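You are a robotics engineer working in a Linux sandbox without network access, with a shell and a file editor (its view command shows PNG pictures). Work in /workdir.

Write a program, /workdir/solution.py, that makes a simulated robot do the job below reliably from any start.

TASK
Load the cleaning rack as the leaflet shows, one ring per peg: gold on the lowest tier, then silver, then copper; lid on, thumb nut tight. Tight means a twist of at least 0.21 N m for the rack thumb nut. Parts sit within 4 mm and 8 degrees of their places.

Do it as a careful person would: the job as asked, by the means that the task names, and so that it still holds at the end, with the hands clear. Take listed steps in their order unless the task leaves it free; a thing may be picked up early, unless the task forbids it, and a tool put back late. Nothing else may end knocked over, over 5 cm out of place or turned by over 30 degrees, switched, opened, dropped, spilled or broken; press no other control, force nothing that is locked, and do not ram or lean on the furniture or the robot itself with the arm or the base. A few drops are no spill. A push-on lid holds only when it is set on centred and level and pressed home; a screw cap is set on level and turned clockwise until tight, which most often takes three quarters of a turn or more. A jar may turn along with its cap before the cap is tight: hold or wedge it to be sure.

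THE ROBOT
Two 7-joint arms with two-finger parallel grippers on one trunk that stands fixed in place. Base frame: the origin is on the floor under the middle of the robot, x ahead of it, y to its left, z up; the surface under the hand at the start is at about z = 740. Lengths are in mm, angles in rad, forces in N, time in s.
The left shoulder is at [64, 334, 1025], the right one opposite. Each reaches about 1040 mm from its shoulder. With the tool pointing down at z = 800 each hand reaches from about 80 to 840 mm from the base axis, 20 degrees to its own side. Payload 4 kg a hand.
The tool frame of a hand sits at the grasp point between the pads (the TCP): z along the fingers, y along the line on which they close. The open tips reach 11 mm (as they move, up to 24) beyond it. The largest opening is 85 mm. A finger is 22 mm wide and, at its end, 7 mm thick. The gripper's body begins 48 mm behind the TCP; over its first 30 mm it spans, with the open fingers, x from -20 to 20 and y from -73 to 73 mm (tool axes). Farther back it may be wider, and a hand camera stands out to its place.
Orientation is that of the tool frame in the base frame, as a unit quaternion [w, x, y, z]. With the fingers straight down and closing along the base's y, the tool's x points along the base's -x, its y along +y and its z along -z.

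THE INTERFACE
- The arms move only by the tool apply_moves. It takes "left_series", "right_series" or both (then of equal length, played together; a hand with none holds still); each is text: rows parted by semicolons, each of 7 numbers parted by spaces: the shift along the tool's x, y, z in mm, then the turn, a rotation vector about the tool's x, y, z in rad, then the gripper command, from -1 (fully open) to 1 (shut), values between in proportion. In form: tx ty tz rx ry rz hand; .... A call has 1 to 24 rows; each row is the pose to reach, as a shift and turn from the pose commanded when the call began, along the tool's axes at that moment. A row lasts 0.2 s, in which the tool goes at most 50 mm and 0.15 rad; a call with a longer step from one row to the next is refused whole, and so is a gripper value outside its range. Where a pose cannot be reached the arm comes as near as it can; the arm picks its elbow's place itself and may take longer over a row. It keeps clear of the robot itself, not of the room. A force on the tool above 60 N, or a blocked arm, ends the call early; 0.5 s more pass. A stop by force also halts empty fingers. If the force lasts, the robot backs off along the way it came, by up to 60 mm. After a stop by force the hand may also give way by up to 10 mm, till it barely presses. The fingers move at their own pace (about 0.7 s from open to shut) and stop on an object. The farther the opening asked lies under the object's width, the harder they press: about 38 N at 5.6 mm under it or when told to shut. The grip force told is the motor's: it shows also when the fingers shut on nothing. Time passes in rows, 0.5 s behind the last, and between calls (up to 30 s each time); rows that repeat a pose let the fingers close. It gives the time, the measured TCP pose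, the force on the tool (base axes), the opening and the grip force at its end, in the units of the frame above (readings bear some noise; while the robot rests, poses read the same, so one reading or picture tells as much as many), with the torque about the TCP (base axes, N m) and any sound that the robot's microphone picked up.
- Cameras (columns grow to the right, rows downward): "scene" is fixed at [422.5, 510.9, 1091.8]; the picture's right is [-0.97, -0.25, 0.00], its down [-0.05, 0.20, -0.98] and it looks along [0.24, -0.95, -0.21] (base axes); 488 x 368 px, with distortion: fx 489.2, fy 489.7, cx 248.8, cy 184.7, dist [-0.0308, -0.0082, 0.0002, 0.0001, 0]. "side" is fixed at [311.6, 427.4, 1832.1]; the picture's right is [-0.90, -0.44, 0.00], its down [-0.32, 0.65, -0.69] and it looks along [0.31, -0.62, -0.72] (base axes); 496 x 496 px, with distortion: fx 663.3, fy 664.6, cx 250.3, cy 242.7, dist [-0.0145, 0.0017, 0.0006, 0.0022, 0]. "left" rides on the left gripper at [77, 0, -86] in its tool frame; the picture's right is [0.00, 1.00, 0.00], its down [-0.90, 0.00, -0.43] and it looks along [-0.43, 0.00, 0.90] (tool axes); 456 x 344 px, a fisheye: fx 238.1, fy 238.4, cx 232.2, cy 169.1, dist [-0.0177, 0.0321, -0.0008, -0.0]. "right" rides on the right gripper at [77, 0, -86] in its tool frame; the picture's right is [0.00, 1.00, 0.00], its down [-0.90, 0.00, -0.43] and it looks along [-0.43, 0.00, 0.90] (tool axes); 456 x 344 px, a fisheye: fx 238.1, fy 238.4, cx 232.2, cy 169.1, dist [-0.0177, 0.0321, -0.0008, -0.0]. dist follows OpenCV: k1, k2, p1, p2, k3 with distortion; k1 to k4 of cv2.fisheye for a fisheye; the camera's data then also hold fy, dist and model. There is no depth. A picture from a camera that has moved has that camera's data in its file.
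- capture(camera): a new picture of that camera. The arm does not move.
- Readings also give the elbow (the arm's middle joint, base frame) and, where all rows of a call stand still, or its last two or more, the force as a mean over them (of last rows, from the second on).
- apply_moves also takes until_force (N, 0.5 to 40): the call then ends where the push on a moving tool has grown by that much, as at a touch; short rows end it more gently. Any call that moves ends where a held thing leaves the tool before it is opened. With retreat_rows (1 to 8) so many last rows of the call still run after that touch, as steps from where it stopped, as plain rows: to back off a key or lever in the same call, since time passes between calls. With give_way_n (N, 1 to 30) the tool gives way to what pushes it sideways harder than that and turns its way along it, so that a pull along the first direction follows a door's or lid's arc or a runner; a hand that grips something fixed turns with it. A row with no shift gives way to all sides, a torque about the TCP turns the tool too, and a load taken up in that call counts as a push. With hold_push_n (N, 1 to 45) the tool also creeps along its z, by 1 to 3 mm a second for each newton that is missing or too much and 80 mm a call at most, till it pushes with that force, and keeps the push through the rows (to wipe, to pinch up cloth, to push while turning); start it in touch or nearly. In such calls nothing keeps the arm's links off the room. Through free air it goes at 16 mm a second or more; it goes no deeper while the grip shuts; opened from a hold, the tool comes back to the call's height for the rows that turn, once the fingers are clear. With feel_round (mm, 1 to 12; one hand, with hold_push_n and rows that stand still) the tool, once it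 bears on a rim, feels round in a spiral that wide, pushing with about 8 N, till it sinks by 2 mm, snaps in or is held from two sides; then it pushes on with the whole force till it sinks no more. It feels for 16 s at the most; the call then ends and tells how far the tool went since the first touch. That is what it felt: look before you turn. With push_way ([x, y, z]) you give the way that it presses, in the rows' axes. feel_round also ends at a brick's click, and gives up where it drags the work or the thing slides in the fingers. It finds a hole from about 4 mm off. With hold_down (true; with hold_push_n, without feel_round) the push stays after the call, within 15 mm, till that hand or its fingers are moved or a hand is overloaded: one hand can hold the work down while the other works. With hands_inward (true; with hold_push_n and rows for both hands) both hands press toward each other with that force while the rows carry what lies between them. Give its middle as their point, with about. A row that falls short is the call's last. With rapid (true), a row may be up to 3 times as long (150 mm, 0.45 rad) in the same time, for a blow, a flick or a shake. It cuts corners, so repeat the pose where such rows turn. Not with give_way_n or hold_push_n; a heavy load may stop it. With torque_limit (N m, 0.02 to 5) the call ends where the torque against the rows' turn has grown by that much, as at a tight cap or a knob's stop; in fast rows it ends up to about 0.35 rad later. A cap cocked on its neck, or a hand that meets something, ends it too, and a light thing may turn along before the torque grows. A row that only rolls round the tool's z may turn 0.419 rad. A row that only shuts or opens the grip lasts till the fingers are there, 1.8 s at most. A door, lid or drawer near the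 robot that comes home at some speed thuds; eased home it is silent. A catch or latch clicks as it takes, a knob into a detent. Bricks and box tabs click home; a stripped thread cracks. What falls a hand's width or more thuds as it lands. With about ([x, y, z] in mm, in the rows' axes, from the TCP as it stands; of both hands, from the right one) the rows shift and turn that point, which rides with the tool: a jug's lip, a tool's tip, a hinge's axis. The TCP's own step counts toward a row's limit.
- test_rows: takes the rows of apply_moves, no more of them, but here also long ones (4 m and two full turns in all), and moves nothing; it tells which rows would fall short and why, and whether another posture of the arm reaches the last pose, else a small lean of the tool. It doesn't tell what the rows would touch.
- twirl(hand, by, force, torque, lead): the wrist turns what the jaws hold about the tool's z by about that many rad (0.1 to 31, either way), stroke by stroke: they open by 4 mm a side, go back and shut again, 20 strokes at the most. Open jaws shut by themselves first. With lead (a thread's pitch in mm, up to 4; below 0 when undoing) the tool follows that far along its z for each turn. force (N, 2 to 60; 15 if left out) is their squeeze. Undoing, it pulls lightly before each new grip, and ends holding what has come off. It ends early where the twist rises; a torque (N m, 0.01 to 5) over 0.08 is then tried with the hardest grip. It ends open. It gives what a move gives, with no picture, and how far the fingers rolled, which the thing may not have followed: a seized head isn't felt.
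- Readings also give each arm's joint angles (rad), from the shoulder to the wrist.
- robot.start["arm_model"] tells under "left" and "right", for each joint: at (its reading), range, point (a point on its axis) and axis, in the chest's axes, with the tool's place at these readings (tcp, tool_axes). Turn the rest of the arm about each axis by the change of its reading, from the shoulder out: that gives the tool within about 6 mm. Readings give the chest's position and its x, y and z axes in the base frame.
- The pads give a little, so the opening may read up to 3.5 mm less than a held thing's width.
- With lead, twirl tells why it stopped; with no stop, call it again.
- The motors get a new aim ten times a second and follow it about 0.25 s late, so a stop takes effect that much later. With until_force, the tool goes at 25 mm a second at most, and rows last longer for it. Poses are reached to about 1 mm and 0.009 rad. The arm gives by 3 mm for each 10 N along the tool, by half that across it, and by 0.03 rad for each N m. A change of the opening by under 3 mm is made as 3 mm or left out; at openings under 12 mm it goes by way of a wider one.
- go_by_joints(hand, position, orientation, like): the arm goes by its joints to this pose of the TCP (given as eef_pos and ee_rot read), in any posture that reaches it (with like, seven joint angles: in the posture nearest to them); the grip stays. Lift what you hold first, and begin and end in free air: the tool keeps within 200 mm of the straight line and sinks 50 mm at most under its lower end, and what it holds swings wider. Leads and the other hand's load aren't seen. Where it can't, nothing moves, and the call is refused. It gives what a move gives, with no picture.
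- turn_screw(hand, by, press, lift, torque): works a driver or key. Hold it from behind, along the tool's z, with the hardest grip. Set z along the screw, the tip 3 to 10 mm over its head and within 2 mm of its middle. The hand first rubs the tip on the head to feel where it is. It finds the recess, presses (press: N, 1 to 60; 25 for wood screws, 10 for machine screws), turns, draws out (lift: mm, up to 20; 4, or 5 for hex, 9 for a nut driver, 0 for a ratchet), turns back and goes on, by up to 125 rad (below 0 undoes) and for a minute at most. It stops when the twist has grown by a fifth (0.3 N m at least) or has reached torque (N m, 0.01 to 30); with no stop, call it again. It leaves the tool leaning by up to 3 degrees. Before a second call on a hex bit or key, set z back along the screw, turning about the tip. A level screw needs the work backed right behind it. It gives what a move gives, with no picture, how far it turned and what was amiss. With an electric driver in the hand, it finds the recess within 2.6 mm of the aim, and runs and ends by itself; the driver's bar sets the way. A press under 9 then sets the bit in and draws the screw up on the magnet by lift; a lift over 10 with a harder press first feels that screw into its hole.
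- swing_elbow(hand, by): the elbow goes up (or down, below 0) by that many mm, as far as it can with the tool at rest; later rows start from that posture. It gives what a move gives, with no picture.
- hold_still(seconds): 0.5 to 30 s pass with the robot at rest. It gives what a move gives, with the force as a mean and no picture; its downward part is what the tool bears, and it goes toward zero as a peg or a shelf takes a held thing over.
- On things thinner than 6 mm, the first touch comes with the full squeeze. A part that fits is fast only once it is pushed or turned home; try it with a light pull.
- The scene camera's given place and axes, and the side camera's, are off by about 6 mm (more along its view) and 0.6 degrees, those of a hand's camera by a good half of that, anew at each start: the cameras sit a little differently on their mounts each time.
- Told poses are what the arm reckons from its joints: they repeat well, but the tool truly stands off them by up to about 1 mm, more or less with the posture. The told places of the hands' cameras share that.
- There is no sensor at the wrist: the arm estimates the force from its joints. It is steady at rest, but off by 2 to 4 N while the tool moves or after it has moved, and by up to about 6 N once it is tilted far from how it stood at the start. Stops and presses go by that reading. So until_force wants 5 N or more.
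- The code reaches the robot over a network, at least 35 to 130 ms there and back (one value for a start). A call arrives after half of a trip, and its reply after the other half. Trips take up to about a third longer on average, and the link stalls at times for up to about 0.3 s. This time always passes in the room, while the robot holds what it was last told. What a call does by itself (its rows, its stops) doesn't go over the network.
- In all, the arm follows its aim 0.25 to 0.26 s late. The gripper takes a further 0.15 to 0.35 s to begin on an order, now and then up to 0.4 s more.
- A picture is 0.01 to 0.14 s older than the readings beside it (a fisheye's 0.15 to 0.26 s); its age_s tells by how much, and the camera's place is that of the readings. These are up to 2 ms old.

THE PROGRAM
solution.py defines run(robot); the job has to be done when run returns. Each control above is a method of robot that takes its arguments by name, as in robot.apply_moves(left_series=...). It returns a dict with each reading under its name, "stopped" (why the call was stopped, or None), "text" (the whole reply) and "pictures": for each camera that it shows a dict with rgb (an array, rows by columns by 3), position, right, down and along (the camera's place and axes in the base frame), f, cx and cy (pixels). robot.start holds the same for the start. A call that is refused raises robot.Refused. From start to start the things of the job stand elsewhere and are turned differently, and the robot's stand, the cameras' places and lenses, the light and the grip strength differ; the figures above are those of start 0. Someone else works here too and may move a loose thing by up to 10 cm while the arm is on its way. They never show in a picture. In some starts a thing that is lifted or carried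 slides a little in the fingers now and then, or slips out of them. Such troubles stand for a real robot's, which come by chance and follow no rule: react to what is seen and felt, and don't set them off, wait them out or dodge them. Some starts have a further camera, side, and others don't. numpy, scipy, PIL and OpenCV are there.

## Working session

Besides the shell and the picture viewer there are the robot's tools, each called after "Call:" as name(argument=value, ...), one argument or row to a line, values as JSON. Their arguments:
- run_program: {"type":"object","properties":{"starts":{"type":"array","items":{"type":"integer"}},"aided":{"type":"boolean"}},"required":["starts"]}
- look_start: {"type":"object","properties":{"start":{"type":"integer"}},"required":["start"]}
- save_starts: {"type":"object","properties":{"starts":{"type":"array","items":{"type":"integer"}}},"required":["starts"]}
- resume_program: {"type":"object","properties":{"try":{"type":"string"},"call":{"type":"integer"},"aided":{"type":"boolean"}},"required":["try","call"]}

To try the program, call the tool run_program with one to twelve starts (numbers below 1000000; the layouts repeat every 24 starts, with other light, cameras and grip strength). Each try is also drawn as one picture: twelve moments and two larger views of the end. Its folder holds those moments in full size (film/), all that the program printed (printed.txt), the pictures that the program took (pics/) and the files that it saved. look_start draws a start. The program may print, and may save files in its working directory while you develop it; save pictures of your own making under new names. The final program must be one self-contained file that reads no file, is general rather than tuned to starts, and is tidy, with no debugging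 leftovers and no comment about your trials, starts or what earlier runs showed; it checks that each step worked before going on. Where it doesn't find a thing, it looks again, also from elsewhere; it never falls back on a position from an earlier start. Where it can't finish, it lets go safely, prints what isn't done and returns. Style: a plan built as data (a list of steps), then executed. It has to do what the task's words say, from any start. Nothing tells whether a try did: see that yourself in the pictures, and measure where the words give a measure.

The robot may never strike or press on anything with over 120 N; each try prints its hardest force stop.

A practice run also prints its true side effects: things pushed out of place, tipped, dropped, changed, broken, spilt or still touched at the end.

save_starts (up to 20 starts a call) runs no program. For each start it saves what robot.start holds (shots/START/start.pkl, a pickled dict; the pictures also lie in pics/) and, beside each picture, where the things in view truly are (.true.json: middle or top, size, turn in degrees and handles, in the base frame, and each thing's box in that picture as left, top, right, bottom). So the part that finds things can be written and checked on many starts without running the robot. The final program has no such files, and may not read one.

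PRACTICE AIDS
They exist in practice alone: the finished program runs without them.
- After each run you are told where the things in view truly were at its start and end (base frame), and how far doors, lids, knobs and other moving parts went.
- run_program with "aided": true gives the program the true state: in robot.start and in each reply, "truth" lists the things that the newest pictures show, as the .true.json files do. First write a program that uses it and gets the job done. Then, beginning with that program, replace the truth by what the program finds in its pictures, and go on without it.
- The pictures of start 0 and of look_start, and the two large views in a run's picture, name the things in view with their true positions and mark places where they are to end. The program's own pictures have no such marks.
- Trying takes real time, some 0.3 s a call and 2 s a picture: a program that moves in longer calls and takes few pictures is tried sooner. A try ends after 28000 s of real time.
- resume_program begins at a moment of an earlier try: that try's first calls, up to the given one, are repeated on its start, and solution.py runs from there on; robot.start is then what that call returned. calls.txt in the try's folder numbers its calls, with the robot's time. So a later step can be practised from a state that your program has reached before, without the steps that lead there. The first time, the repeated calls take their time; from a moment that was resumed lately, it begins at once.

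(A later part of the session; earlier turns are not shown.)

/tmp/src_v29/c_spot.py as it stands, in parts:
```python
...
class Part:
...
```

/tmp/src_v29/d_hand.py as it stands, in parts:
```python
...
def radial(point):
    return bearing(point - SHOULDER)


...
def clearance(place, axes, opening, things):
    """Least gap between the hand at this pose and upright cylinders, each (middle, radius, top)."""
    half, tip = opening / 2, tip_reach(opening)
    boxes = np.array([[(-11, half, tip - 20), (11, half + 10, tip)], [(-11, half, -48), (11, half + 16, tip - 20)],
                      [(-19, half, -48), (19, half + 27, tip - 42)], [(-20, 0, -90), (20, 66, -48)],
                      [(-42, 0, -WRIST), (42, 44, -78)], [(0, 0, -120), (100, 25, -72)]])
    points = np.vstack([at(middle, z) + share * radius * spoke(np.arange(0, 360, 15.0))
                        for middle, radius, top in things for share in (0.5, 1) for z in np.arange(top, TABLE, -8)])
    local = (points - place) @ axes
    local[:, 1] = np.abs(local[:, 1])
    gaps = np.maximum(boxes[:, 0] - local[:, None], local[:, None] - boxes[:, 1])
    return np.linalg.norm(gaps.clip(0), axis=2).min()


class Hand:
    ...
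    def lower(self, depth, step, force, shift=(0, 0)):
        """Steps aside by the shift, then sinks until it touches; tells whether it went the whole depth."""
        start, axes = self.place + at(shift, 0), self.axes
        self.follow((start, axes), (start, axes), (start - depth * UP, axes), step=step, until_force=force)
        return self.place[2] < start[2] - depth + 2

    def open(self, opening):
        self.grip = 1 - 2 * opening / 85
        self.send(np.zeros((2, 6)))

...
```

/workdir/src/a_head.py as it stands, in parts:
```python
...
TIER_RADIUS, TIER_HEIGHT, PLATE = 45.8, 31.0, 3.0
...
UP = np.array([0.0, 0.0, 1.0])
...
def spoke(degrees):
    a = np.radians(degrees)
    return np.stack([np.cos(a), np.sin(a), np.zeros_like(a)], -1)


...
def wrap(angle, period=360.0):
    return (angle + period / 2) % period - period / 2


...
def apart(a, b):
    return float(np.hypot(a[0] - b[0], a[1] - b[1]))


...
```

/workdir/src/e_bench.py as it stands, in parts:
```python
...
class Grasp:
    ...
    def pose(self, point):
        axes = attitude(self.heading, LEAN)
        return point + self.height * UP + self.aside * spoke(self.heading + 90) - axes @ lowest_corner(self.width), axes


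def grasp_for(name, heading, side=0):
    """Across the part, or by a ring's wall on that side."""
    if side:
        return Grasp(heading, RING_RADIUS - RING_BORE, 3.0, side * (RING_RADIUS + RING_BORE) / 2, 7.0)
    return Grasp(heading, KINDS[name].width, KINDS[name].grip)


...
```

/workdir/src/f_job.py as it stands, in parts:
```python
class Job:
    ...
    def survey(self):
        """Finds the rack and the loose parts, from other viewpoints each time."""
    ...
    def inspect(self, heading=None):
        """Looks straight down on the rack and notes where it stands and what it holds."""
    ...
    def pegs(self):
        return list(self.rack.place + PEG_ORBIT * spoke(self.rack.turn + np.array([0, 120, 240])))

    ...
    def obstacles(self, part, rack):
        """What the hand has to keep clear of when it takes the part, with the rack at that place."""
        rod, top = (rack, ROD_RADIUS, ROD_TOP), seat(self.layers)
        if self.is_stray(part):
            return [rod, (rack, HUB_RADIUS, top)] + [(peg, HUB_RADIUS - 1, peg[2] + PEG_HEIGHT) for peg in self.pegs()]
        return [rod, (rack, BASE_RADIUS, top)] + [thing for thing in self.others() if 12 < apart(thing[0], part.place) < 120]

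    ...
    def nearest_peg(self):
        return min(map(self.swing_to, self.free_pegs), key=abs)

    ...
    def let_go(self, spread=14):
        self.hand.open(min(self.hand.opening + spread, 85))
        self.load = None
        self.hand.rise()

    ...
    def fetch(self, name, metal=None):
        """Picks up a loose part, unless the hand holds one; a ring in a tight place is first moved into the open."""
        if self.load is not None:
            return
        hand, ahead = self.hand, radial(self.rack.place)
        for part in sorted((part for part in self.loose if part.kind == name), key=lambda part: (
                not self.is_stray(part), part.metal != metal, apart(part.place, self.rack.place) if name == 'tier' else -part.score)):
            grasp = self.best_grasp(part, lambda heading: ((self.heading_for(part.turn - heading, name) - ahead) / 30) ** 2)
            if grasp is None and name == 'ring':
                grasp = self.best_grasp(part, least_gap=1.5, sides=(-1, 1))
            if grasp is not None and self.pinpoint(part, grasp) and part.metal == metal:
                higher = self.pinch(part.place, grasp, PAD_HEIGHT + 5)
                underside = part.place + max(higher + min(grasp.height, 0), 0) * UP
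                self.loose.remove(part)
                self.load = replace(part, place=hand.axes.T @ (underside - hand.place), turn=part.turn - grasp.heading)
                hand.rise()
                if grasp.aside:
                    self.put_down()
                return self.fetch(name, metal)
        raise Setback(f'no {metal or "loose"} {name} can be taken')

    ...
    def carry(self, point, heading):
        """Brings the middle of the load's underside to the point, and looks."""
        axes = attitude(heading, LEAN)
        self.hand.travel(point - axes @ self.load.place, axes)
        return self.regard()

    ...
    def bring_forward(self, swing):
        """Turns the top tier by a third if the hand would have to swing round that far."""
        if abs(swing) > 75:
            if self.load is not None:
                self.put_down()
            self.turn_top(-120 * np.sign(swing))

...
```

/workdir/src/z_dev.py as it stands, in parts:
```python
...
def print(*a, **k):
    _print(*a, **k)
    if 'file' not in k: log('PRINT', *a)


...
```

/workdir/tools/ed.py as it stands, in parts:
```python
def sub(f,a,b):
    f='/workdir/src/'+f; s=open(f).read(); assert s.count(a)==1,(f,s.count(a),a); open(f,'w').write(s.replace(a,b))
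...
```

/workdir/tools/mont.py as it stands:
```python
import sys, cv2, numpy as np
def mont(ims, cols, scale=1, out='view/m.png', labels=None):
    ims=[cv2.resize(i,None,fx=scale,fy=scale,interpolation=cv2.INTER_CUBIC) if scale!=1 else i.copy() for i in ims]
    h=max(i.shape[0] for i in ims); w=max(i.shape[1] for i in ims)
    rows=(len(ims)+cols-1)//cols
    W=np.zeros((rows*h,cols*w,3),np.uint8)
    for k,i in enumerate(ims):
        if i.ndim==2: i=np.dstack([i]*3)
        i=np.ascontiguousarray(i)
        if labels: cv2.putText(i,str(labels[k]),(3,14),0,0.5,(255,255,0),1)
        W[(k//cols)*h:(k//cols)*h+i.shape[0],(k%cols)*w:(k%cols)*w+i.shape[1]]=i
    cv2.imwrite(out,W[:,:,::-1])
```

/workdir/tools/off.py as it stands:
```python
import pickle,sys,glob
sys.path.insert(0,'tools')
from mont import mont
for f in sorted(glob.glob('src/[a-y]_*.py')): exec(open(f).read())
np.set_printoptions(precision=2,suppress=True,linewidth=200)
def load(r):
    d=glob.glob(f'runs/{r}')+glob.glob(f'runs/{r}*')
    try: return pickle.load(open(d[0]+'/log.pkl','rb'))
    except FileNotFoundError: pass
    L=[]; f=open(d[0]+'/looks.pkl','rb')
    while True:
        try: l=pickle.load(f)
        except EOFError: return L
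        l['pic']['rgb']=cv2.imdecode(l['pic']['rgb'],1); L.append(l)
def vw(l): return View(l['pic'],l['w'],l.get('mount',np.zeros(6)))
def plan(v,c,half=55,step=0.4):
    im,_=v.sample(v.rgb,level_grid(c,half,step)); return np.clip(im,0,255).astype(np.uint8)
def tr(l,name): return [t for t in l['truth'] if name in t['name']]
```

```bash
cd /workdir; grep -E "STRAY" runs/032_start1/out.txt | cut -c1-260 | head -5; cat > tools/t26.py <<'E'
exec(open('tools/off.py').read())
L=load('032_start1')
ls=[l for l in L if l['tag']=='inspect']
print([ (l['call'],l['tag']) for l in L][:30])
for l in ls[:4]:
    print(l['call'],[(t['name'],t['centre'],t['foot_top_z'],t['tilt']) for t in l['truth'] if 'ring' in t['name'] and t['centre'][2]>785])
E
python3 tools/t26.py; cat tools/show.py
```

```text
  392 #201 inspect L 2 tier[ 732.4 -422.5  783. ] 0.84 h0.1 t114 e[1.4 1.5 1. ] rod [-0.7 -0.8] e [0.6 0.7] free 2 nut False (STRAY, silver[ 733.9 -444.9  786. ] 0.40 h-7.5 t0 e[-1.1 -0.9  2. ])
  418 #213   inspect L 2 tier[ 732.5 -420.9  783. ] 0.89 h-1.5 t113 e[0.5 1.1 1. ] rod [-0.9 -0.5] e [-0.4  1.5] free 2 nut False (STRAY, silver[ 713.  -411.4  786. ] 0.33 h-23.3 t0 e[-0.   2.6  2. ])
  438 #224  inspect L 2 tier[ 732.5 -421.7  783. ] 0.90 h-0.7 t113 e[0.5 0.3 1. ] rod [-0.4 -0.5] e [0.2 0.8] free 2 nut False (STRAY, silver[ 713.2 -412.2  786. ] 0.36 h-26.3 t0 e[0.2 1.8 2. ])
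  486 #245   inspect L 2 tier[ 733.7 -421.2  783. ] 0.88 h-0.4 t113 e[0.7 0.8 0. ] rod [-0.  -0.8] e [0.7 1. ] free 1 nut False (STRAY, silver[ 734.7 -443.2  786. ] 0.52 h-6.8 t0 e[-1.3 -0.2  1. ])
  547 #280 inspect L 2 tier[ 733.6 -421.1  783. ] 0.92 h-0.2 t113 e[0.6 0.9 0. ] rod [-0.8 -1. ] e [-0.2  0.9] free 1 nut False (STRAY, silver[ 734.6 -443.2  786. ] 0.56 h-7.5 t0 e[-1.4 -0.2  1. ])
[(201, 'inspect'), (213, 'inspect'), (215, 'pinpoint'), (218, 'pinpoint'), (224, 'inspect'), (227, 'regard'), (234, 'inspect'), (245, 'inspect'), (247, 'pinpoint'), (250, 'pinpoint'), (253, 'pinpoint'), (256, 'pinpoint'), (259, 'pinpoint'), (262, 'pinpoint'), (268, 'survey'), (270, 'survey'), (272, 'survey'), (274, 'survey'), (276, 'survey'), (278, 'survey'), (280, 'inspect'), (290, 'inspect'), (292, 'pinpoint'), (294, 'pinpoint'), (296, 'pinpoint'), (299, 'pinpoint'), (304, 'pinpoint'), (307, 'pinpoint'), (310, 'pinpoint'), (313, 'pinpoint')]
201 [('plain silver ring', [712.0, -449.0, 793.0], [784.0, 802.0], 21), ('plain silver ring', [735.0, -444.0, 794.0], [784.0, 804.0], 154)]
213 [('plain silver ring', [720.0, -393.0, 790.0], [785.0, 794.0], 1), ('plain silver ring', [713.0, -414.0, 794.0], [784.0, 804.0], 155)]
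224 [('plain silver ring', [720.0, -393.0, 790.0], [785.0, 794.0], 1), ('plain silver ring', [696.0, -469.0, 925.0], [916.0, 934.0], 28), ('plain silver ring', [713.0, -414.0, 794.0], [784.0, 804.0], 155)]
234 [('plain silver ring', [720.0, -393.0, 790.0], [786.0, 794.0], 0), ('plain silver ring', [714.0, -448.0, 790.0], [786.0, 794.0], 0), ('plain silver ring', [713.0, -414.0, 794.0], [785.0, 804.0], 155)]
"""show.py RUN:call[,call..] ... raw pictures taken at or next after these calls; C=crop"""
exec(open('tools/off.py').read())
import os
ims=[];lab=[]
for a in sys.argv[1:]:
    r,cs=a.split(':'); L=load(r)
    for c in cs.split(','):
        l=next(l for l in L if l['call']>=int(c)); im=l['pic']['rgb']
        if os.environ.get('C'): im=im[90:344,90:370]
        ims.append(im); lab.append('%s #%d'%(r[4:],l['call']))
mont(ims,int(os.environ.get('N',3)),float(os.environ.get('S',1)),'view/m.png',lab)
```

```bash
cd /workdir; C=1 S=1.6 N=3 python3 tools/show.py 032:201,213,224,234,245,280
```

```text
(no output)
```

View /workdir/view/m.png

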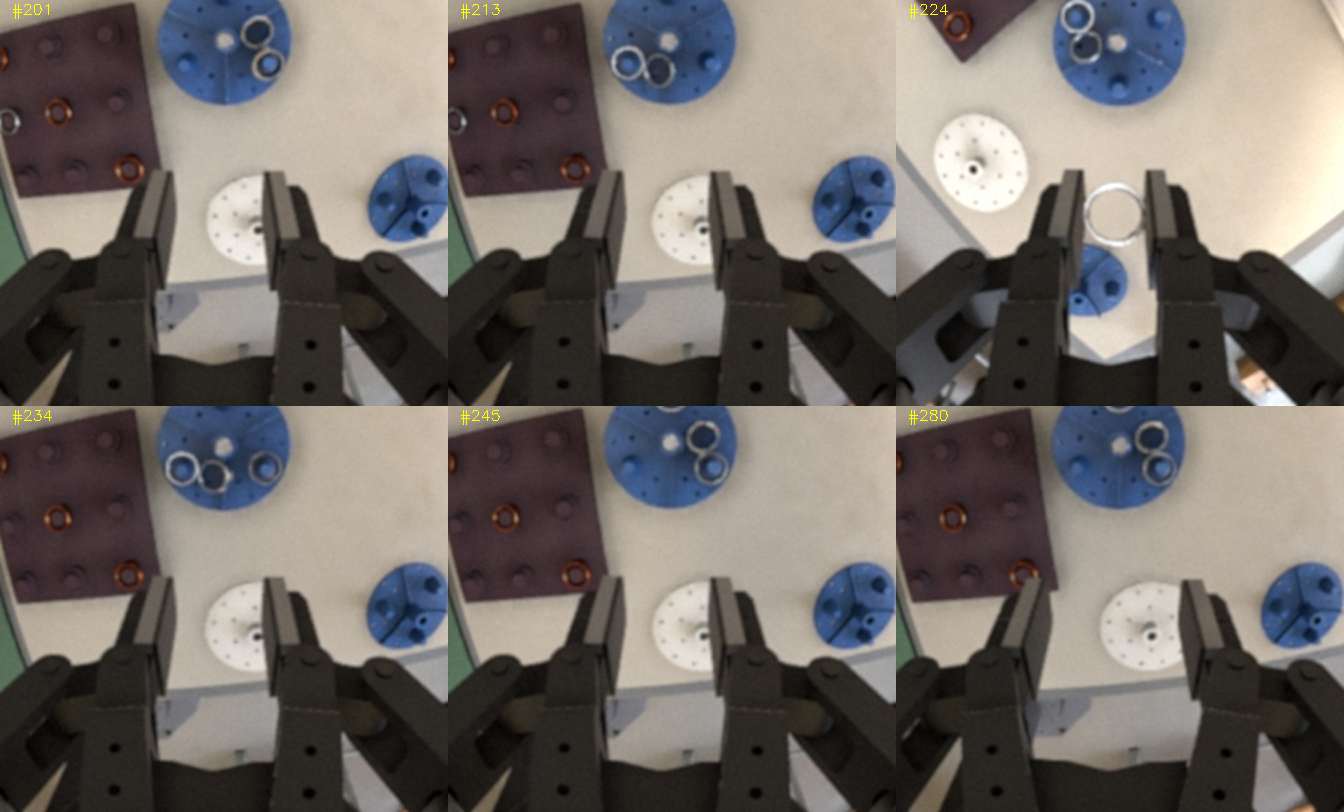

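```bash
cd /workdir; cat > tools/t27.py <<'E'
exec(open('tools/off.py').read())
j=Job.__new__(Job); j.attempt=0; j.layers=2; j.loose=[]; j.posts=[]
j.rack=Part('tier',np.array([732.5,-420.9,783.]),1,None,turn=113)
for pl in ([713.,-411.4,786.],[713,-414,786.]):
  p=Part('ring',np.array(pl),0.3,None)
  things=j.obstacles(p,j.rack.place)
  print([np.round(t[0]-p.place,1) for t in things])
  for side in (0,-1,1):
    out=[]
    for sw in range(-75,76,15):
        g=grasp_for('ring',radial(p.place)+sw,side); place,axes=g.pose(p.place)
        out.append((sw,[round(float(clearance(place,axes,g.width+g.spread,[t])),1) for t in things]))
    print(side,[(s,min(c),int(np.argmin(c))) for s,c in out])
E
python3 tools/t27.py
```

```text
[array([19.5, -9.5, -3. ]), array([19.5, -9.5, -3. ]), array([ 7.4, 19. , -3. ]), array([  0.8, -34.3,  -3. ]), array([ 50.3, -13.3,  -3. ])]
0 [(-75, 0.0, 0), (-60, 0.0, 1), (-45, 0.0, 2), (-30, 0.0, 2), (-15, 0.0, 2), (0, 0.0, 2), (15, 0.0, 1), (30, 0.0, 0), (45, 0.0, 0), (60, 0.0, 0), (75, 0.0, 0)]
-1 [(-75, 0.0, 2), (-60, 0.0, 2), (-45, 0.1, 1), (-30, 0.0, 1), (-15, 0.0, 1), (0, 0.0, 1), (15, 0.0, 0), (30, 0.0, 0), (45, 0.0, 0), (60, 0.0, 0), (75, 0.0, 0)]
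1 [(-75, 0.0, 0), (-60, 0.0, 0), (-45, 0.0, 1), (-30, 0.0, 1), (-15, 0.0, 1), (0, 0.0, 1), (15, 0.0, 2), (30, 0.0, 2), (45, 0.0, 2), (60, 0.0, 2), (75, 0.0, 2)]
[array([19.5, -6.9, -3. ]), array([19.5, -6.9, -3. ]), array([ 7.4, 21.6, -3. ]), array([  0.8, -31.7,  -3. ]), array([ 50.3, -10.7,  -3. ])]
0 [(-75, 0.0, 0), (-60, 0.0, 0), (-45, 0.0, 1), (-30, 0.0, 2), (-15, 0.0, 2), (0, 0.0, 2), (15, 0.0, 2), (30, 0.0, 1), (45, 0.0, 0), (60, 0.0, 0), (75, 0.0, 0)]
-1 [(-75, 0.0, 2), (-60, 0.0, 2), (-45, 0.0, 1), (-30, 0.0, 1), (-15, 0.0, 1), (0, 0.0, 1), (15, 0.0, 1), (30, 0.0, 0), (45, 0.0, 0), (60, 0.0, 0), (75, 0.0, 0)]
1 [(-75, 0.0, 0), (-60, 0.0, 0), (-45, 0.0, 1), (-30, 0.0, 1), (-15, 0.0, 1), (0, 0.0, 1), (15, 0.0, 1), (30, 0.0, 2), (45, 0.0, 2), (60, 0.3, 2), (75, 0.8, 2)]
```

```bash
cd /workdir; cat > tools/t27.py <<'E'
exec(open('tools/off.py').read())
j=Job.__new__(Job); j.attempt=0; j.layers=2; j.loose=[]; j.posts=[]
j.rack=Part('tier',np.array([732.5,-420.9,783.]),1,None,turn=0)
# map over stray positions: best clearance over all headings
for r in (20,24,28,32,36,40):
  row=[]
  for a in (20,30,40,50,60):
    pl=j.rack.place+r*spoke(a)+3*UP
    if min(apart(pl,g) for g in j.pegs())<16: row.append('      -      '); continue
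    p=Part('ring',pl,0.3,None); things=j.obstacles(p,j.rack.place)
    best={}
    for side in (0,-1,1):
      for h in range(0,360,10):
        g=grasp_for('ring',h,side); place,axes=g.pose(p.place)
        c=float(clearance(place,axes,g.width+g.spread,things))
        k=abs(side)
        if c>best.get(k,(-1,))[0]: best[k]=(c,wrap(h-a-180))
    row.append('%.1f@%4d %.1f@%4d'%(best[0]+best[1]))
  print(r,' | '.join(row))
E
python3 tools/t27.py; cat tools/t25.py | head -20; python3 tools/t25.py 030 2>&1 | tail -30
```

```text
20       -       | 0.3@ -30 0.0@ 150 | 0.0@ 140 0.0@ 140 | 0.0@ 130 1.9@ -80 | 0.0@ 120 2.5@ -70
24       -       |       -       | 0.0@ 140 0.9@  10 | 0.0@ 130 3.2@ -40 | 0.0@ 120 4.3@  60
28       -       |       -       | 0.0@ 140 3.9@ -10 | 0.0@ 130 5.9@ -40 | 0.0@ 120 6.1@ -60
32       -       | 0.6@  40 4.6@ -10 | 0.6@  40 7.3@ -10 | 0.5@  30 8.8@ -40 | 0.0@ 120 8.0@ -60
36       -       | 3.5@  40 6.1@ -20 | 3.5@  40 10.2@ -10 | 3.0@  30 11.9@ -30 | 0.0@ 120 10.1@ -50
40       -       | 6.6@  40 7.8@ -30 | 6.6@  40 12.7@ -20 | 5.0@  30 15.7@ -30 | 1.4@   0 12.6@ -50
"""where dropped things landed"""
exec(open('tools/off.py').read())
import re
for r in sys.argv[1:]:
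    L=load(r)
    for line in open(f'runs/{r}/out.txt'):
        if 'DROP' in line or 'left the tool' in line and 'PRINT' in line:
            c=int(line.split()[1][1:]); seen={}
            after=[l for l in L if l['call']>c][:7]
            s=[t for l in after for t in tr(l,'stand')]
            if not s: continue
            s=np.array(s[0]['centre'])
            for l in after:
                for t in l['truth']:
                    n=t['name']; z=t['foot_top_z'][0]; d=np.array(t['centre'])-s; rad=np.hypot(*d[:2])
                    if 'plain' in n and (t['tilt']>3 or not(abs(z-756)<.6 and rad>60 or abs(rad-31)<2.5 and min(abs(z-k) for k in(755,786,817))<1)) or n in('peg tier','rack lid','rack thumb nut') and (t['tilt']>3):
                        seen[n]='%s d%s r%.0f z%.0f tilt%.0f'%(n.split()[-2],d[:2].round(),rad,z,t['tilt'])
            print(r[4:],c,re.sub(' +',' ',line.split('DROP')[-1].strip())[:48],'->',list(seen.values()))
Traceback (most recent call last):
  File "/workdir/tools/t25.py", line 6, in <module>
    for line in open(f'runs/{r}/out.txt'):
                ~~~~^^^^^^^^^^^^^^^^^^^^^
FileNotFoundError: [Errno 2] No such file or directory: 'runs/030/out.txt'
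```

```bash
cd /workdir; python3 tools/t25.py 030_start1 030_start16 030_start22 030_start5 2>&1 | cut -c1-200| tail -30; grep -n "left the tool\|slip" runs/02[0-9]*/printed.txt | head
```

```text
start1 103 ring at [-33.2 -35.5 181.8] load_peg -> ['gold d[-167. -171.] r239 z740 tilt180']
start1 153 ring at [-19. -24.8 183.1] load_peg -> ['gold d[-167. -171.] r239 z740 tilt180']
start1 277 ring at [-11.5 28.4 74.1] load_peg -> ['gold d[-11.  29.] r31 z755 tilt180']
start1 400 ring at [-18.3 -24.8 182.5] load_peg -> ['gold d[-12.  29.] r31 z755 tilt180']
start1 443 ring at [-35.1 98.2 182.4] inspect -> ['gold d[-15.  27.] r31 z755 tilt180', 'copper d[-12. 100.] r101 z748 tilt180']
start16 97 ring at [-110.4 202.8 83.4] load_peg -> []
start16 194 ring at [-48.5 -12.2 182.1] inspect -> ['gold d[-105.  -73.] r128 z740 tilt0']
start16 253 ring at [-53. -54.6 182. ] inspect -> ['gold d[-61. -63.] r88 z740 tilt0']
start16 323 ring at [-18.7 -25.2 31.9] load_peg -> []
start16 373 ring at [-83.6 84.3 181.3] inspect -> ['silver d[-86.  81.] r118 z748 tilt0']
start16 458 ring at [-16.4 -24.4 73.7] load_peg -> []
start22 104 ring at [-16.2 -25. 40. ] load_peg -> []
start22 205 ring at [-64.8 169.3 181.5] inspect -> ['silver d[-42. 170.] r175 z748 tilt180']
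start5 77 ring at [ 4. 117.3 50. ] load_peg -> []
start5 110 ring at [-10.7 29.2 42.4] load_peg -> []
start5 145 ring at [-19.7 -24. 22.3] load_peg -> ['gold d[-10.  32.] r34 z783 tilt0']
start5 211 ring at [ 2.4 219.3 183.3] load_peg -> ['silver d[-32. 177.] r180 z748 tilt180']
start5 263 ring at [-18.6 55. 177.9] load_peg -> ['silver d[-3. 67.] r67 z740 tilt0']
start5 295 ring at [-11.8 34.9 182.3] load_peg -> ['silver d[-33.  46.] r57 z737 tilt132']
start5 326 ring at [-20. 60.5 178.1] inspect -> ['silver d[-45.  39.] r60 z740 tilt180']
start5 467 ring at [-27.8 -13.5 178.3] load_peg -> ['silver d[-27. -12.] r30 z786 tilt180']
start5 578 ring at [-48.3 109.5 177.6] inspect -> ['silver d[-19. -22.] r29 z786 tilt180', 'copper d[-33.  61.] r69 z740 tilt0']
runs/022_start1/printed.txt:1:silver ring 1 on its peg: not yet (stopped in row 8 (right hand): the held thing left the tool; the commanded pose is now the measured one)
```

```bash
cd /workdir; cat tools/build.py; cat tools/ed.py; grep -n "==" runs/028_start2/out.txt | head -30
```

```text
"""build.py [final] | build.py resume RUN 'goal' """
import sys,glob,pickle,os
src=''.join(open(f).read() for f in sorted(glob.glob('/workdir/src/[a-y]_*.py')))
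mode=sys.argv[1] if len(sys.argv)>1 else 'dev'
if mode!='final': src+=open('/workdir/src/z_dev.py').read()
if mode=='resume':
    f=open(glob.glob(f'/workdir/runs/{sys.argv[2]}*/states.pkl')[0],'rb')
    while True:
        st=pickle.load(f)
        if st[0]==sys.argv[3]: break
    print('call',st[1])
    src+=f'''
def RESUME(job):
    goal, calls, state, job.hand.mount, job.hand.grip = pickle.loads({pickle.dumps(st)!r})
    for k, v in state.items():
        setattr(job, k, [Part(**p) for p in v] if k == 'loose' else Part(**v) if isinstance(v, dict) else v)
    DEV['calls'] = calls
    del PLAN[:[s.goal for s in PLAN].index(goal)]
    if {bool(os.environ.get('LOOK'))}: job.inspect()
'''
if os.environ.get('UNTIL') and mode!='final': src+='del PLAN[[s.goal for s in PLAN].index(%r)+1:]\n'%os.environ['UNTIL']
if os.environ.get('DROP') and mode!='final': src+='DROP = dict(%s)\n'%os.environ['DROP']
open('/workdir/solution.py','w').write(src); compile(src,'solution.py','exec'); print(mode,len(src.splitlines()),'lines')
def sub(f,a,b):
    f='/workdir/src/'+f; s=open(f).read(); assert s.count(a)==1,(f,s.count(a),a); open(f,'w').write(s.replace(a,b))
def between(f,a,b,new):
    f='/workdir/src/'+f; s=open(f).read(); i=s.index(a); j=s.index(b,i) if b else len(s); open(f,'w').write(s[:i]+new+s[j:])
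1:    0 #0 == hands ready
3:   13 #3 == parts found
5:   27 #15 == camera calibrated
12:   69 #34 == parts located
14:   86 #47 == tier 1 on the rod
28:  129 #70 == gold ring 1 on its peg
38:  168 #89 == gold ring 2 on its peg
48:  205 #108 == gold ring 3 on its peg
63:  274 #139 == tier 1 in line
64:  274 #139 == tier 2 on the rod
77:  312 #159 == silver ring 1 on its peg
87:  347 #178 == silver ring 2 on its peg
97:  382 #197 == silver ring 3 on its peg
112:  450 #230 == tier 2 in line
113:  450 #230 == tier 3 on the rod
127:  489 #253 == copper ring 1 on its peg
137:  523 #272 == copper ring 2 on its peg
147:  556 #291 == copper ring 3 on its peg
161:  616 #322 == tier 3 in line
162:  616 #322 == lid on
176:  660 #345 == lid in line
177:  660 #345 == thumb nut on the rod
190:  693 #364 == thumb nut tight
```

```bash
cd /workdir; cat >> src/z_dev.py <<'E'


def _plant(job, metal, r, a):
    job.bring_forward(job.nearest_peg()); job.fetch('ring', metal); job.inspect()
    swing = job.nearest_peg(); heading = radial(job.rack.place) + swing + a
    h = radial(job.rack.place) + np.clip(swing + a, -60, 60)
    job.carry(job.rack.place - r * spoke(heading) + (PLATE + 50) * UP, h)
    job.hand.lower(42, 3, 5)
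    job.let_go(6)
    job.survey(); job.inspect()
E
python3 - <<'E'
s=open('/workdir/tools/build.py').read()
s=s.replace("""    if {bool(os.environ.get('LOOK'))}: job.inspect()
""","""    if {bool(os.environ.get('LOOK'))}: job.inspect()
    {'_plant(job, goal.split()[0], %s)' % os.environ['PLANT'] if os.environ.get('PLANT') else ''}
""")
open('/workdir/tools/build.py','w').write(s)
exec(open('/workdir/tools/ed.py').read())
sub('d_hand.py',"return np.linalg.norm(gaps.clip(0), axis=2).min()","return (np.linalg.norm(gaps.clip(0), axis=2) + gaps.max(axis=2).clip(None, 0)).min()")
sub('f_job.py',"least_gap=1.5, sides","least_gap=1.5 - self.attempt / 2, sides")
E
PLANT='33,55' UNTIL='tier 1 in line' python3 tools/build.py resume 028_start2 'gold ring 2 on its peg'
```

```text
call 89
resume 1210 lines
```

Call:
resume_program(
  try="028_start2",
  call=89,
  aided=true,
)

```text
start 2: the program crashed; ended at 199 s after 17 calls; force stops 0; side effects: rr gold is still touched; picture: runs/033_start2/film.png
truly, at the start (base frame, mm): cleaning rack stand middle [742.0, -329.0, 807.0], turned 141.0 degrees; peg tier middle [555.0, -467.0, 756.0], turned -62.0 degrees; plain gold ring middle [640.0, -128.0, 760.0], turned -90.0 degrees; plain gold ring middle [695.0, -232.0, 760.0], turned -90.0 degrees; plain gold ring middle [749.0, -179.0, 760.0], turned -86.0 degrees; peg tier middle [689.0, -506.0, 756.0], turned -73.0 degrees; plain silver ring middle [640.0, -180.0, 760.0], turned -90.0 degrees; plain silver ring middle [695.0, -128.0, 760.0], turned -90.0 degrees; plain silver ring middle [750.0, -232.0, 760.0], turned -90.0 degrees; peg tier middle [820.0, -495.0, 756.0], turned -40.0 degrees; plain copper ring middle [640.0, -232.0, 760.0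], turned -90.0 degrees; plain copper ring middle [695.0, -180.0, 760.0], turned -90.0 degrees; plain copper ring middle [750.0, -128.0, 760.0], turned -90.0 degrees; rack lid middle [568.0, -323.0, 749.0], turned 22.0 degrees; rack thumb nut middle [556.0, -207.0, 749.0], turned 140.0 degrees; rouge bar middle [585.0, -15.0, 767.0], turned -96.0 degrees
truly, at the end (base frame, mm): cleaning rack stand middle [742.0, -329.0, 807.0], turned 141.0 degrees; peg tier middle [555.0, -467.0, 756.0], turned -62.0 degrees; plain gold ring middle [640.0, -128.0, 760.0], turned -90.0 degrees; plain gold ring middle [717.0, -344.0, 926.0], turned -93.0 degrees; plain gold ring middle [725.0, -302.0, 759.0], turned 166.0 degrees; peg tier middle [689.0, -506.0, 756.0], turned -73.0 degrees; plain silver ring middle [640.0, -180.0, 760.0], turned -90.0 degrees; plain silver ring middle [695.0, -128.0, 760.0], turned -90.0 degrees; plain silver ring middle [750.0, -232.0, 760.0], turned -90.0 degrees; peg tier middle [741.0, -329.0, 767.0], turned -29.0 degrees; plain copper ring middle [640.0, -232.0, 760.0], turned -90.0 degrees; plain copper ring middle [695.0, -180.0, 760.0], turned -90.0 degrees; plain copper ring middle [750.0, -128.0, 760.0], turned -90.0 degrees; rack lid middle [568.0, -323.0, 749.0], turned 22.0 degrees; rack thumb nut middle [556.0, -207.0, 749.0], turned 140.0 degrees; rack leaflet middle [994.0, -319.0, 873.0], turned -91.0 degrees
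Traceback (most recent call last):
  File "solution.py", line 1184, in run
    _run(Proxy(robot))
    ~~~~^^^^^^^^^^^^^^
  File "solution.py", line 1032, in run
    job = Job(robot)
  File "solution.py", line 1163, in _newinit
    if RESUME: RESUME(self)
               ~~~~~~^^^^^^
  File "solution.py", line 1209, in RESUME
    _plant(job, goal.split()[0], 33,55)
    ~~~~~~^^^^^^^^^^^^^^^^^^^^^^^^^^^^^
  File "solution.py", line 1194, in _plant
    job.bring_forward(job.nearest_peg()); job.fetch('ring', metal); job.inspect()
                                                                    ~~~~~~~~~~~^^
  File "solution.py", line 1128, in wrapped
    r = fn(self, *a, **k)
  File "solution.py", line 633, in inspect
    raise Setback('the rack is not where it was')
<run_path>.Setback: the rack is not where it was
```

```bash
cd /workdir; cut -c1-230 runs/033_start2/out.txt | head -20; cut -c1-230 runs/033_start2/moves.txt | tail; sed -n 38,48p runs/028_start2/out.txt | cut -c1-230;  C=1 S=1.4 N=3 python3 tools/show.py 033:90,100,105
```

```text
  170 #91  sight silver[ 751.3 -178.6  740. ] 0.21 h9.5 t0
  178 #94  sight None
  178 #94 pinpoint False gold[ 751.3 -178.6  740. ] 0.52 h-25.4 t0 swing 39.85 
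  182 #97  sight gold[ 695.5 -230.7  756. ] 0.85 h1.2 t0 e[0.5 1.3 0. ]
  190 #100  sight gold[ 696.6 -230.1  756. ] 0.96 h-0.2 t0 e[1.6 1.9 0. ]
  190 #100 pinpoint True gold[ 696.6 -230.1  756. ] 0.52 h6.5 t0 e[1.6 1.9 0. ] swing -5.07 
  194 #102  lower [-0.4  1.2] 35.16 True z 777.20
  195 #103 pinch 22.00 
  199 #106 CRASH Traceback (most recent call last):
  File "solution.py", line 1184, in run
    _run(Proxy(robot))
    ~~~~^^^^^^^^^^^^^^
  File "solution.py", line 1032, in run
    job = Job(robot)
  File "solution.py", line 1163, in _newinit
    if RESUME: RESUME(self)
               ~~~~~~^^^^^^
  File "solution.py", line 1209, in RESUME
    _plant(job, goal.split()[0], 33,55)
    ~~~~~~^^^^^^^^^^^^^^^^^^^^^^^^^^^^^
 178.2 #93 pinpoint n 10 [ 746.8 -183.6  811.9] h 40 l 40 q [-28  70 -58  79  40  27  29] f [-0.4 -2.3  1.4] mz 0.12 w 36.0 0.0 {'until_force': 12}  
 180.2 #95 pinpoint n 5 [ 746.9 -183.7  945.9] h 40 l 40 q [-30  60 -65  73  35  41  29] f [-0.9 -3.4  2.7] mz 0.08 w 36.0 0.1   
 182.4 #96 pinpoint n 8 [ 595.8 -247.8  944.9] h 0 l 25 q [-17  27 -36 104  33  32 -28] f [-1.  -2.5  0.8] mz 0.14 w 36.0 0.1   
 183.9 #98 pinpoint n 4 [ 687.8 -230.7  944.6] h -5 l 40 q [  3  30 -11 103  49  12 -51] f [-0.6 -2.6  0.9] mz 0.22 w 36.0 0.1   
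 190.1 #99 pinpoint n 10 [ 689.9 -231.9  813. ] h -5 l 40 q [ 30  47  28 109  43 -18 -58] f [-0.4 -2.1  2.1] mz 0.2 w 36.0 0.2 {'until_force': 12}  
 191.2 #101 pinch n 2 [ 689.9 -231.8  813.3] h -5 l 40 q [ 30  47  28 109  43 -18 -58] f [-0.4 -2.3  2.2] mz 0.21 w 36.0 0.0   
 193.8 #102 pinch n 10 [ 688.7 -230.2  777.2] h -5 l 40 q [ 32  52  31 109  37 -23 -56] f [-0.1 -1.8  1.5] mz 0.19 w 36.0 0.0 {'until_force': 10}  
 195.2 #103 pinch n 2 [ 689.  -232.8  777.3] h -5 l 40 q [ 32  52  31 109  37 -23 -56] f [ 0.8 -4.1  2.3] mz 0.02 w 22.0 38.6   
 197.2 #104 None n 6 [ 688.6 -230.6  945.8] h -5 l 40 q [  4  30 -10 103  51  12 -54] f [-0.9 -2.   2.6] mz 0.19 w 22.0 38.3   
 199.0 #105 inspect n 6 [ 719.4 -344.3  944.5] h 0 l 12 q [-15  47 -31  61  26  66 -14] f [-0.4 -1.6  1.5] mz 0.06 w 22.0 38.6   
  168 #89 == gold ring 2 on its peg
  170 #91   sight silver[ 642.4 -129.7  756. ] 0.83 h6.6 t0 e[ 2.4 -1.7  0. ]
  178 #94   sight gold[ 640.7 -130.   756. ] 0.95 h1.7 t0 e[ 0.7 -2.   0. ]
  178 #94  pinpoint gold[ 640.7 -130.   756. ] 1.19 h1.8 t0 e[ 0.7 -2.   0. ] swing 25.05
  182 #96   lower [-1.2  0.2] 32.56 True z 782.80
  183 #97  pinch 22.00
  187 #100  inspect L 1 tier[ 742.9 -330.7  752. ] 0.89 h1.4 t1 e[ 1.9 -1.7  0. ] rod [ 0.5 -0.3] e [ 1.4 -1.9] free 2 nut False
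  196 #103  regard gold[ 728.2 -358.8  781. ] 1.19 h1.8 t-61 e[ 1.2 -1.8  0. ] hold [-11.5   1.9  25.1] tilt 0
  199 #104  lower [-0.6  1.8] 24.50 True z 782.70
  205 #108 inspect L 1 tier[ 742.3 -329.8  752. ] 0.88 h1.1 t1 e[ 1.3 -0.8  0. ] rod [ 0. -0.] e [ 0.3 -0.8] free 1 nut False
  205 #108 == gold ring 3 on its peg
```

View /workdir/view/m.png

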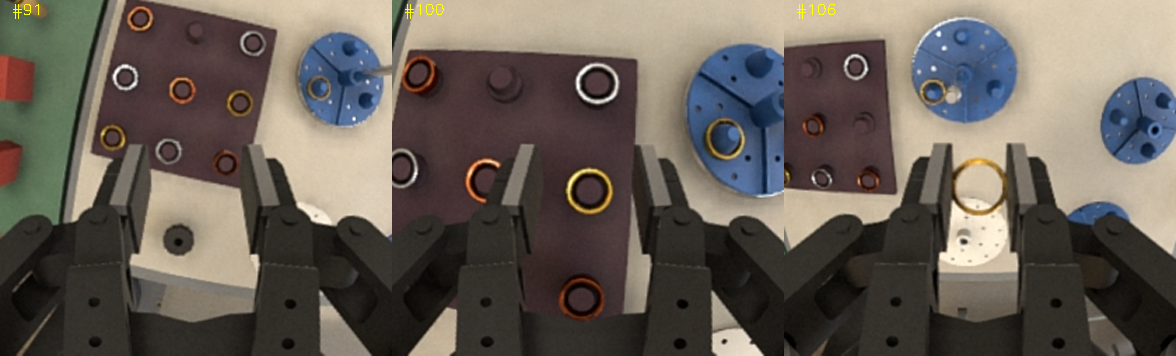

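```bash
cd /workdir; sed -i "s#glob.glob(f'/workdir/runs/{sys.argv\[2\]}\*/states.pkl')\[0\]#f'/workdir/runs/{sys.argv[2]}/states.pkl'#" tools/build.py; grep -n states tools/build.py; PLANT='33,55' UNTIL='tier 1 in line' python3 tools/build.py resume 028_start2 'gold ring 2 on its peg'
```

```text
7:    f=open(f'/workdir/runs/{sys.argv[2]}/states.pkl','rb')
call 89
resume 1210 lines
```

Call:
resume_program(
  try="028_start2",
  call=89,
  aided=true,
)

```text
start 2: the program ran to its end; ended at 1151 s after 524 calls; force stops 0; side effects: none; picture: runs/034_start2/film.png
truly, at the start (base frame, mm): cleaning rack stand middle [742.0, -329.0, 807.0], turned 141.0 degrees; peg tier middle [555.0, -467.0, 756.0], turned -62.0 degrees; plain gold ring middle [640.0, -128.0, 760.0], turned -90.0 degrees; plain gold ring middle [695.0, -232.0, 760.0], turned -90.0 degrees; plain gold ring middle [749.0, -179.0, 760.0], turned -86.0 degrees; peg tier middle [689.0, -506.0, 756.0], turned -73.0 degrees; plain silver ring middle [640.0, -180.0, 760.0], turned -90.0 degrees; plain silver ring middle [695.0, -128.0, 760.0], turned -90.0 degrees; plain silver ring middle [750.0, -232.0, 760.0], turned -90.0 degrees; peg tier middle [820.0, -495.0, 756.0], turned -40.0 degrees; plain copper ring middle [640.0, -232.0, 760.0], turned -90.0 degrees; plain copper ring middle [695.0, -180.0, 760.0], turned -90.0 degrees; plain copper ring middle [750.0, -128.0, 760.0], turned -90.0 degrees; rack lid middle [568.0, -323.0, 749.0], turned 22.0 degrees; rack thumb nut middle [556.0, -207.0, 749.0], turned 140.0 degrees; rouge bar middle [585.0, -15.0, 767.0], turned -96.0 degrees
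truly, at the end (base frame, mm): cleaning rack stand middle [744.0, -330.0, 807.0], turned 141.0 degrees; peg tier middle [555.0, -467.0, 756.0], turned -62.0 degrees; plain gold ring middle [687.0, -321.0, 751.0], turned -69.0 degrees; plain gold ring middle [729.0, -356.0, 759.0], turned -32.0 degrees; plain gold ring middle [776.0, -329.0, 759.0], turned 46.0 degrees; peg tier middle [689.0, -506.0, 756.0], turned -73.0 degrees; plain silver ring middle [640.0, -180.0, 760.0], turned -90.0 degrees; plain silver ring middle [695.0, -128.0, 760.0], turned -90.0 degrees; plain silver ring middle [750.0, -232.0, 760.0], turned -90.0 degrees; peg tier middle [744.0, -330.0, 767.0], turned -150.0 degrees; plain copper ring middle [640.0, -232.0, 760.0], turned -90.0 degrees; plain copper ring middle [695.0, -180.0, 760.0], turned -90.0 degrees; plain copper ring middle [750.0, -128.0, 760.0], turned -90.0 degrees; rack lid middle [568.0, -323.0, 749.0], turned 22.0 degrees; rack thumb nut middle [556.0, -207.0, 749.0], turned 140.0 degrees; transformer cover middle [565.0, -670.0, 766.0], turned -90.0 degrees
gold ring 3 on its peg: not yet (no gold ring can be taken)
gold ring 3 on its peg: not yet (no gold ring can be taken)
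gold ring 3 on its peg: not yet (no gold ring can be taken)
gold ring 3 on its peg: not yet (no gold ring can be taken)
gold ring 3 on its peg: not yet (no gold ring can be taken)
gold ring 3 on its peg: not yet (the ring is not where it was)
gold ring 3 on its peg: not yet (no gold ring can be taken)
gold ring 3 on its peg: not yet (no gold ring can be taken)
Not done: gold ring 3 on its peg, tier 1 in line
```

```bash
cd /workdir; cut -c1-230 runs/034_start2/out.txt | head -70
```

```text
  170 #91  sight silver[ 640.7 -129.7  756. ] 0.84 h3.2 t0 e[ 0.7 -1.7  0. ]
  178 #94  sight gold[ 640.5 -129.7  756. ] 0.96 h1.8 t0 e[ 0.5 -1.7  0. ]
  178 #94 pinpoint True gold[ 640.5 -129.7  756. ] 1.19 h1.8 t0 e[ 0.5 -1.7  0. ] swing -24.98 
  182 #96  lower [-1.   0.5] 34.46 True z 777.30
  183 #97 pinch 22.00 
  187 #100 inspect L 1 tier[ 742.3 -331.5  752. ] 0.89 h0.1 t1 e[ 1.3 -2.5  0. ] rod [0.2 0.1] e [ 0.5 -2.4] free 2 nut False
  196 #103 regard gold[ 756.9 -363.6  804.4] 1.19 h1.8 t-60 e[ 0.9 -1.6  0.4] hold [-8.9  2.  20.5] tilt 1
  200 #104 lower  42 True z 783.70
  219 #118 survey rack tier[ 741.9 -330.7  752. ] 1.20 h1.2 t0 e[ 0.9 -1.7  0. ] ((tier, 689, -507, 1.70), (tier, 555, -468, 1.10), (lid, 568, -324, 1.50), (nut, 556, -208, 1.00), (silver, 750, -234, 1.30), (gold, 695, -233, 1.10)
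  222 #120 inspect L 1 tier[ 742.  -330.4  752. ] 0.75 h1.1 t0 e[ 1.  -1.4  0. ] rod [0.1 0. ] e [ 0.1 -1.4] free 2 nut False (STRAY, gold[ 753.2 -365.5  755. ] 0.52 h-22.7 t0 e[-0.8 -1.5  2. ])
  222 #120 == gold ring 2 on its peg
  234 #124    lower [0.5 0.2] 19.88 True z 793.50
  236 #125   pinch 15.80 
  247 #130   inspect L 1 tier[ 744.9 -331.2  752. ] 0.87 h0.4 t120 e[ 0.9 -1.2  0. ] rod [-0.7  0.4] e [ 0.2 -0.8] free 2 nut False
  247 #130  turn_top
  249 #132   sight gold[ 696.  -233.8  756. ] 0.88 h3.5 t0 e[ 1.  -1.8  0. ]
  257 #135   sight gold[ 695.3 -233.2  756. ] 0.94 h0.8 t0 e[ 0.3 -1.2  0. ]
  257 #135  pinpoint True gold[ 695.3 -233.2  756. ] 1.11 h1.2 t0 e[ 0.3 -1.2  0. ] swing -5.07 
  260 #137   lower [-2.   1.4] 34.46 True z 778.10
  262 #138  pinch 22.00 
  268 #141  inspect L 1 tier[ 745.6 -330.9  752. ] 0.87 h0.6 t0 e[ 1.6 -0.9  0. ] rod [-0.4  0.2] e [ 1.2 -0.7] free 2 nut False
  276 #144  regard gold[ 730.1 -359.9  783. ] 1.11 h1.2 t-60 e[ 1.1 -1.9 -0. ] hold [-9.9  1.9 20.6] tilt 0
  279 #145  lower [0.1 1.7] 23 True z 781.50
  285 #149 inspect L 1 tier[ 745.  -331.6  752. ] 0.85 h0.3 t120 e[ 1.  -1.6  0. ] rod [-0.8  0.4] e [ 0.2 -1.2] free 1 nut False
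  285 #149 == gold ring 3 on its peg
  287 #151   sight silver[ 751.  -233.8  756. ] 0.88 h2.9 t0 e[ 1.  -1.8  0. ]
  295 #154   sight silver[ 750.  -232.9  756. ] 0.91 h1.3 t0 e[ 0.  -0.9  0. ]
  295 #154  pinpoint True silver[ 750.  -232.9  756. ] 1.27 h1.8 t0 e[ 0.  -0.9  0. ] swing -20.09 
  299 #157   sight silver[ 695.8 -130.3  756. ] 0.79 h0.2 t0 e[ 0.8 -2.3  0. ]
  307 #160   sight silver[ 695.7 -129.3  756. ] 0.95 h1.4 t0 e[ 0.7 -1.3  0. ]
  307 #160  pinpoint True silver[ 695.7 -129.3  756. ] 1.11 h-2.2 t0 e[ 0.7 -1.3  0. ] swing 29.91 
  311 #163   sight copper[ 695.6 -181.5  756. ] 0.84 h1.9 t0 e[ 0.6 -1.5  0. ]
  318 #166   sight copper[ 695.2 -181.2  756. ] 0.93 h1.5 t0 e[ 0.2 -1.2  0. ]
  318 #166  pinpoint True copper[ 695.2 -181.2  756. ] 0.95 h3.3 t0 e[ 0.2 -1.2  0. ] swing -10.09 
  322 #169   sight copper[ 750.8 -129.5  756. ] 0.86 h1.5 t0 e[ 0.8 -1.5  0. ]
  331 #172   sight copper[ 750.6 -129.3  756. ] 0.96 h1.7 t0 e[ 0.6 -1.3  0. ]
  331 #172  pinpoint True copper[ 750.6 -129.3  756. ] 0.87 h2.1 t0 e[ 0.6 -1.3  0. ] swing 19.91 
  335 #175   sight silver[ 639.5 -182.1  756. ] 0.82 h0.9 t0 e[-0.5 -2.1  0. ]
  343 #178   sight silver[ 640.7 -181.6  756. ] 0.95 h1.6 t0 e[ 0.7 -1.6  0. ]
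  343 #178  pinpoint True silver[ 640.7 -181.6  756. ] 0.85 h3.1 t0 e[ 0.7 -1.6  0. ] swing 34.94 
  347 #181   sight copper[ 640.1 -232.7  756. ] 0.84 h4.6 t0 e[ 0.1 -0.7  0. ]
  356 #184   sight copper[ 641.2 -233.6  756. ] 0.93 h2.2 t0 e[ 1.2 -1.6  0. ]
  356 #184  pinpoint True copper[ 641.2 -233.6  756. ] 0.81 h-27.2 t0 e[ 1.2 -1.6  0. ] swing 50.10 
  361 #187   sight None
  361 #187  pinpoint False silver[ 741.8 -738.9  756. ] 0.47 h53.0 t0 swing 0.00 
  361 #187 PRINT gold ring 3 on its peg: not yet (no gold ring can be taken)
  369 #190  unwind [ -3.  16.  -1. 103.  -2.  37.   4.]
  384 #202  survey rack tier[ 744.9 -330.2  752. ] 1.32 h0.8 t0 e[ 0.9 -0.2  0. ] ((tier, 689, -507, 1.70), (tier, 555, -468, 1.40), (lid, 568, -323, 1.40), (nut, 556, -208, 1.00), (silver, 640, -181, 1.30), (silver, 750, -233, 1.
  384 #202 recover
  386 #204 inspect L 1 tier[ 745.5 -331.2  752. ] 0.85 h1.3 t-0 e[ 1.5 -1.2  0. ] rod [-1.1  0.4] e [ 0.4 -0.8] free 1 nut False
  389 #206   sight silver[ 764.2 -711.7  748. ] 0.18 h40.5 t0
  389 #206  pinpoint False gold[ 761.4 -718.9  756. ] 0.29 h43.2 t0 swing 40.00 
  392 #208   sight silver[ 641.1 -181.9  756. ] 0.79 h3.7 t0 e[ 1.1 -1.9  0. ]
  402 #211   sight silver[ 641.4 -181.4  756. ] 0.96 h1.1 t0 e[ 1.4 -1.4  0. ]
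  402 #211  pinpoint True silver[ 641.4 -181.4  756. ] 1.34 h1.5 t0 e[ 1.4 -1.4  0. ] swing 69.98 
  407 #214   sight silver[ 750.4 -233.1  756. ] 0.83 h0.2 t0 e[ 0.4 -1.1  0. ]
  414 #217   sight silver[ 750.  -233.3  756. ] 0.95 h1.0 t0 e[ 0.  -1.3  0. ]
  414 #217  pinpoint True silver[ 750.  -233.3  756. ] 1.31 h5.0 t0 e[ 0.  -1.3  0. ] swing -20.03 
  418 #220   sight silver[ 695.3 -129.6  756. ] 0.82 h-1.5 t0 e[ 0.3 -1.6  0. ]
  427 #223   sight silver[ 696.5 -129.4  756. ] 0.95 h1.9 t0 e[ 1.5 -1.4  0. ]
  427 #223  pinpoint True silver[ 696.5 -129.4  756. ] 1.21 h-0.1 t0 e[ 1.5 -1.4  0. ] swing 64.98 
  432 #226   sight copper[ 750.6 -129.7  756. ] 0.86 h1.7 t0 e[ 0.6 -1.7  0. ]
  440 #229   sight copper[ 750.8 -129.7  756. ] 0.96 h1.3 t0 e[ 0.8 -1.7  0. ]
  440 #229  pinpoint True copper[ 750.8 -129.7  756. ] 0.97 h1.3 t0 e[ 0.8 -1.7  0. ] swing 20.01 
  444 #232   sight copper[ 640.7 -233.3  756. ] 0.82 h2.6 t0 e[ 0.7 -1.3  0. ]
  452 #235   sight copper[ 641.2 -233.7  756. ] 0.94 h1.7 t0 e[ 1.2 -1.7  0. ]
  452 #235  pinpoint True copper[ 641.2 -233.7  756. ] 0.92 h2.7 t0 e[ 1.2 -1.7  0. ] swing 50.04 
  456 #238   sight copper[ 695.3 -181.2  756. ] 0.81 h2.2 t0 e[ 0.3 -1.2  0. ]
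  464 #241   sight copper[ 695.7 -181.7  756. ] 0.95 h1.0 t0 e[ 0.7 -1.7  0. ]
  464 #241  pinpoint True copper[ 695.7 -181.7  756. ] 0.63 h-49.4 t0 e[ 0.7 -1.7  0. ] swing 29.99 
```

```bash
cd /workdir; C=1 S=1.6 N=3 python3 tools/show.py 034:120,130,141,149,198,204; python3 - <<'E'
exec(open('tools/off.py').read())
L=load('034_start2')
for l in L:
    if l['call'] in (120,130,141,149,204): print(l['call'],[(t['centre'],t['foot_top_z'],t['tilt']) for t in l['truth'] if 'gold' in t['name']], [(t['centre'],t['yaw']) for t in l['truth'] if 'stand' in t['name']])
E
```

```text
120 [([754.0, -364.0, 763.0], [753.0, 773.0], 23), ([695.0, -232.0, 760.0], [756.0, 764.0], 0), ([725.0, -302.0, 759.0], [755.0, 763.0], 0)] [([742.0, -329.0, 807.0], 141.0)]
130 [([687.0, -321.0, 751.0], [737.0, 765.0], 90), ([695.0, -232.0, 760.0], [756.0, 764.0], 0), ([776.0, -329.0, 759.0], [755.0, 763.0], 0)] [([744.0, -330.0, 807.0], 141.0)]
141 [([687.0, -321.0, 751.0], [737.0, 765.0], 90), ([715.0, -384.0, 927.0], [918.0, 936.0], 28), ([776.0, -329.0, 759.0], [755.0, 763.0], 0)] [([744.0, -330.0, 807.0], 141.0)]
149 [([687.0, -321.0, 751.0], [737.0, 765.0], 90), ([729.0, -356.0, 759.0], [755.0, 763.0], 0), ([776.0, -329.0, 759.0], [755.0, 763.0], 0)] [([744.0, -330.0, 807.0], 141.0)]
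204 [([687.0, -321.0, 751.0], [737.0, 765.0], 90), ([729.0, -356.0, 759.0], [755.0, 763.0], 0), ([776.0, -329.0, 759.0], [755.0, 763.0], 0)] [([744.0, -330.0, 807.0], 141.0)]
```

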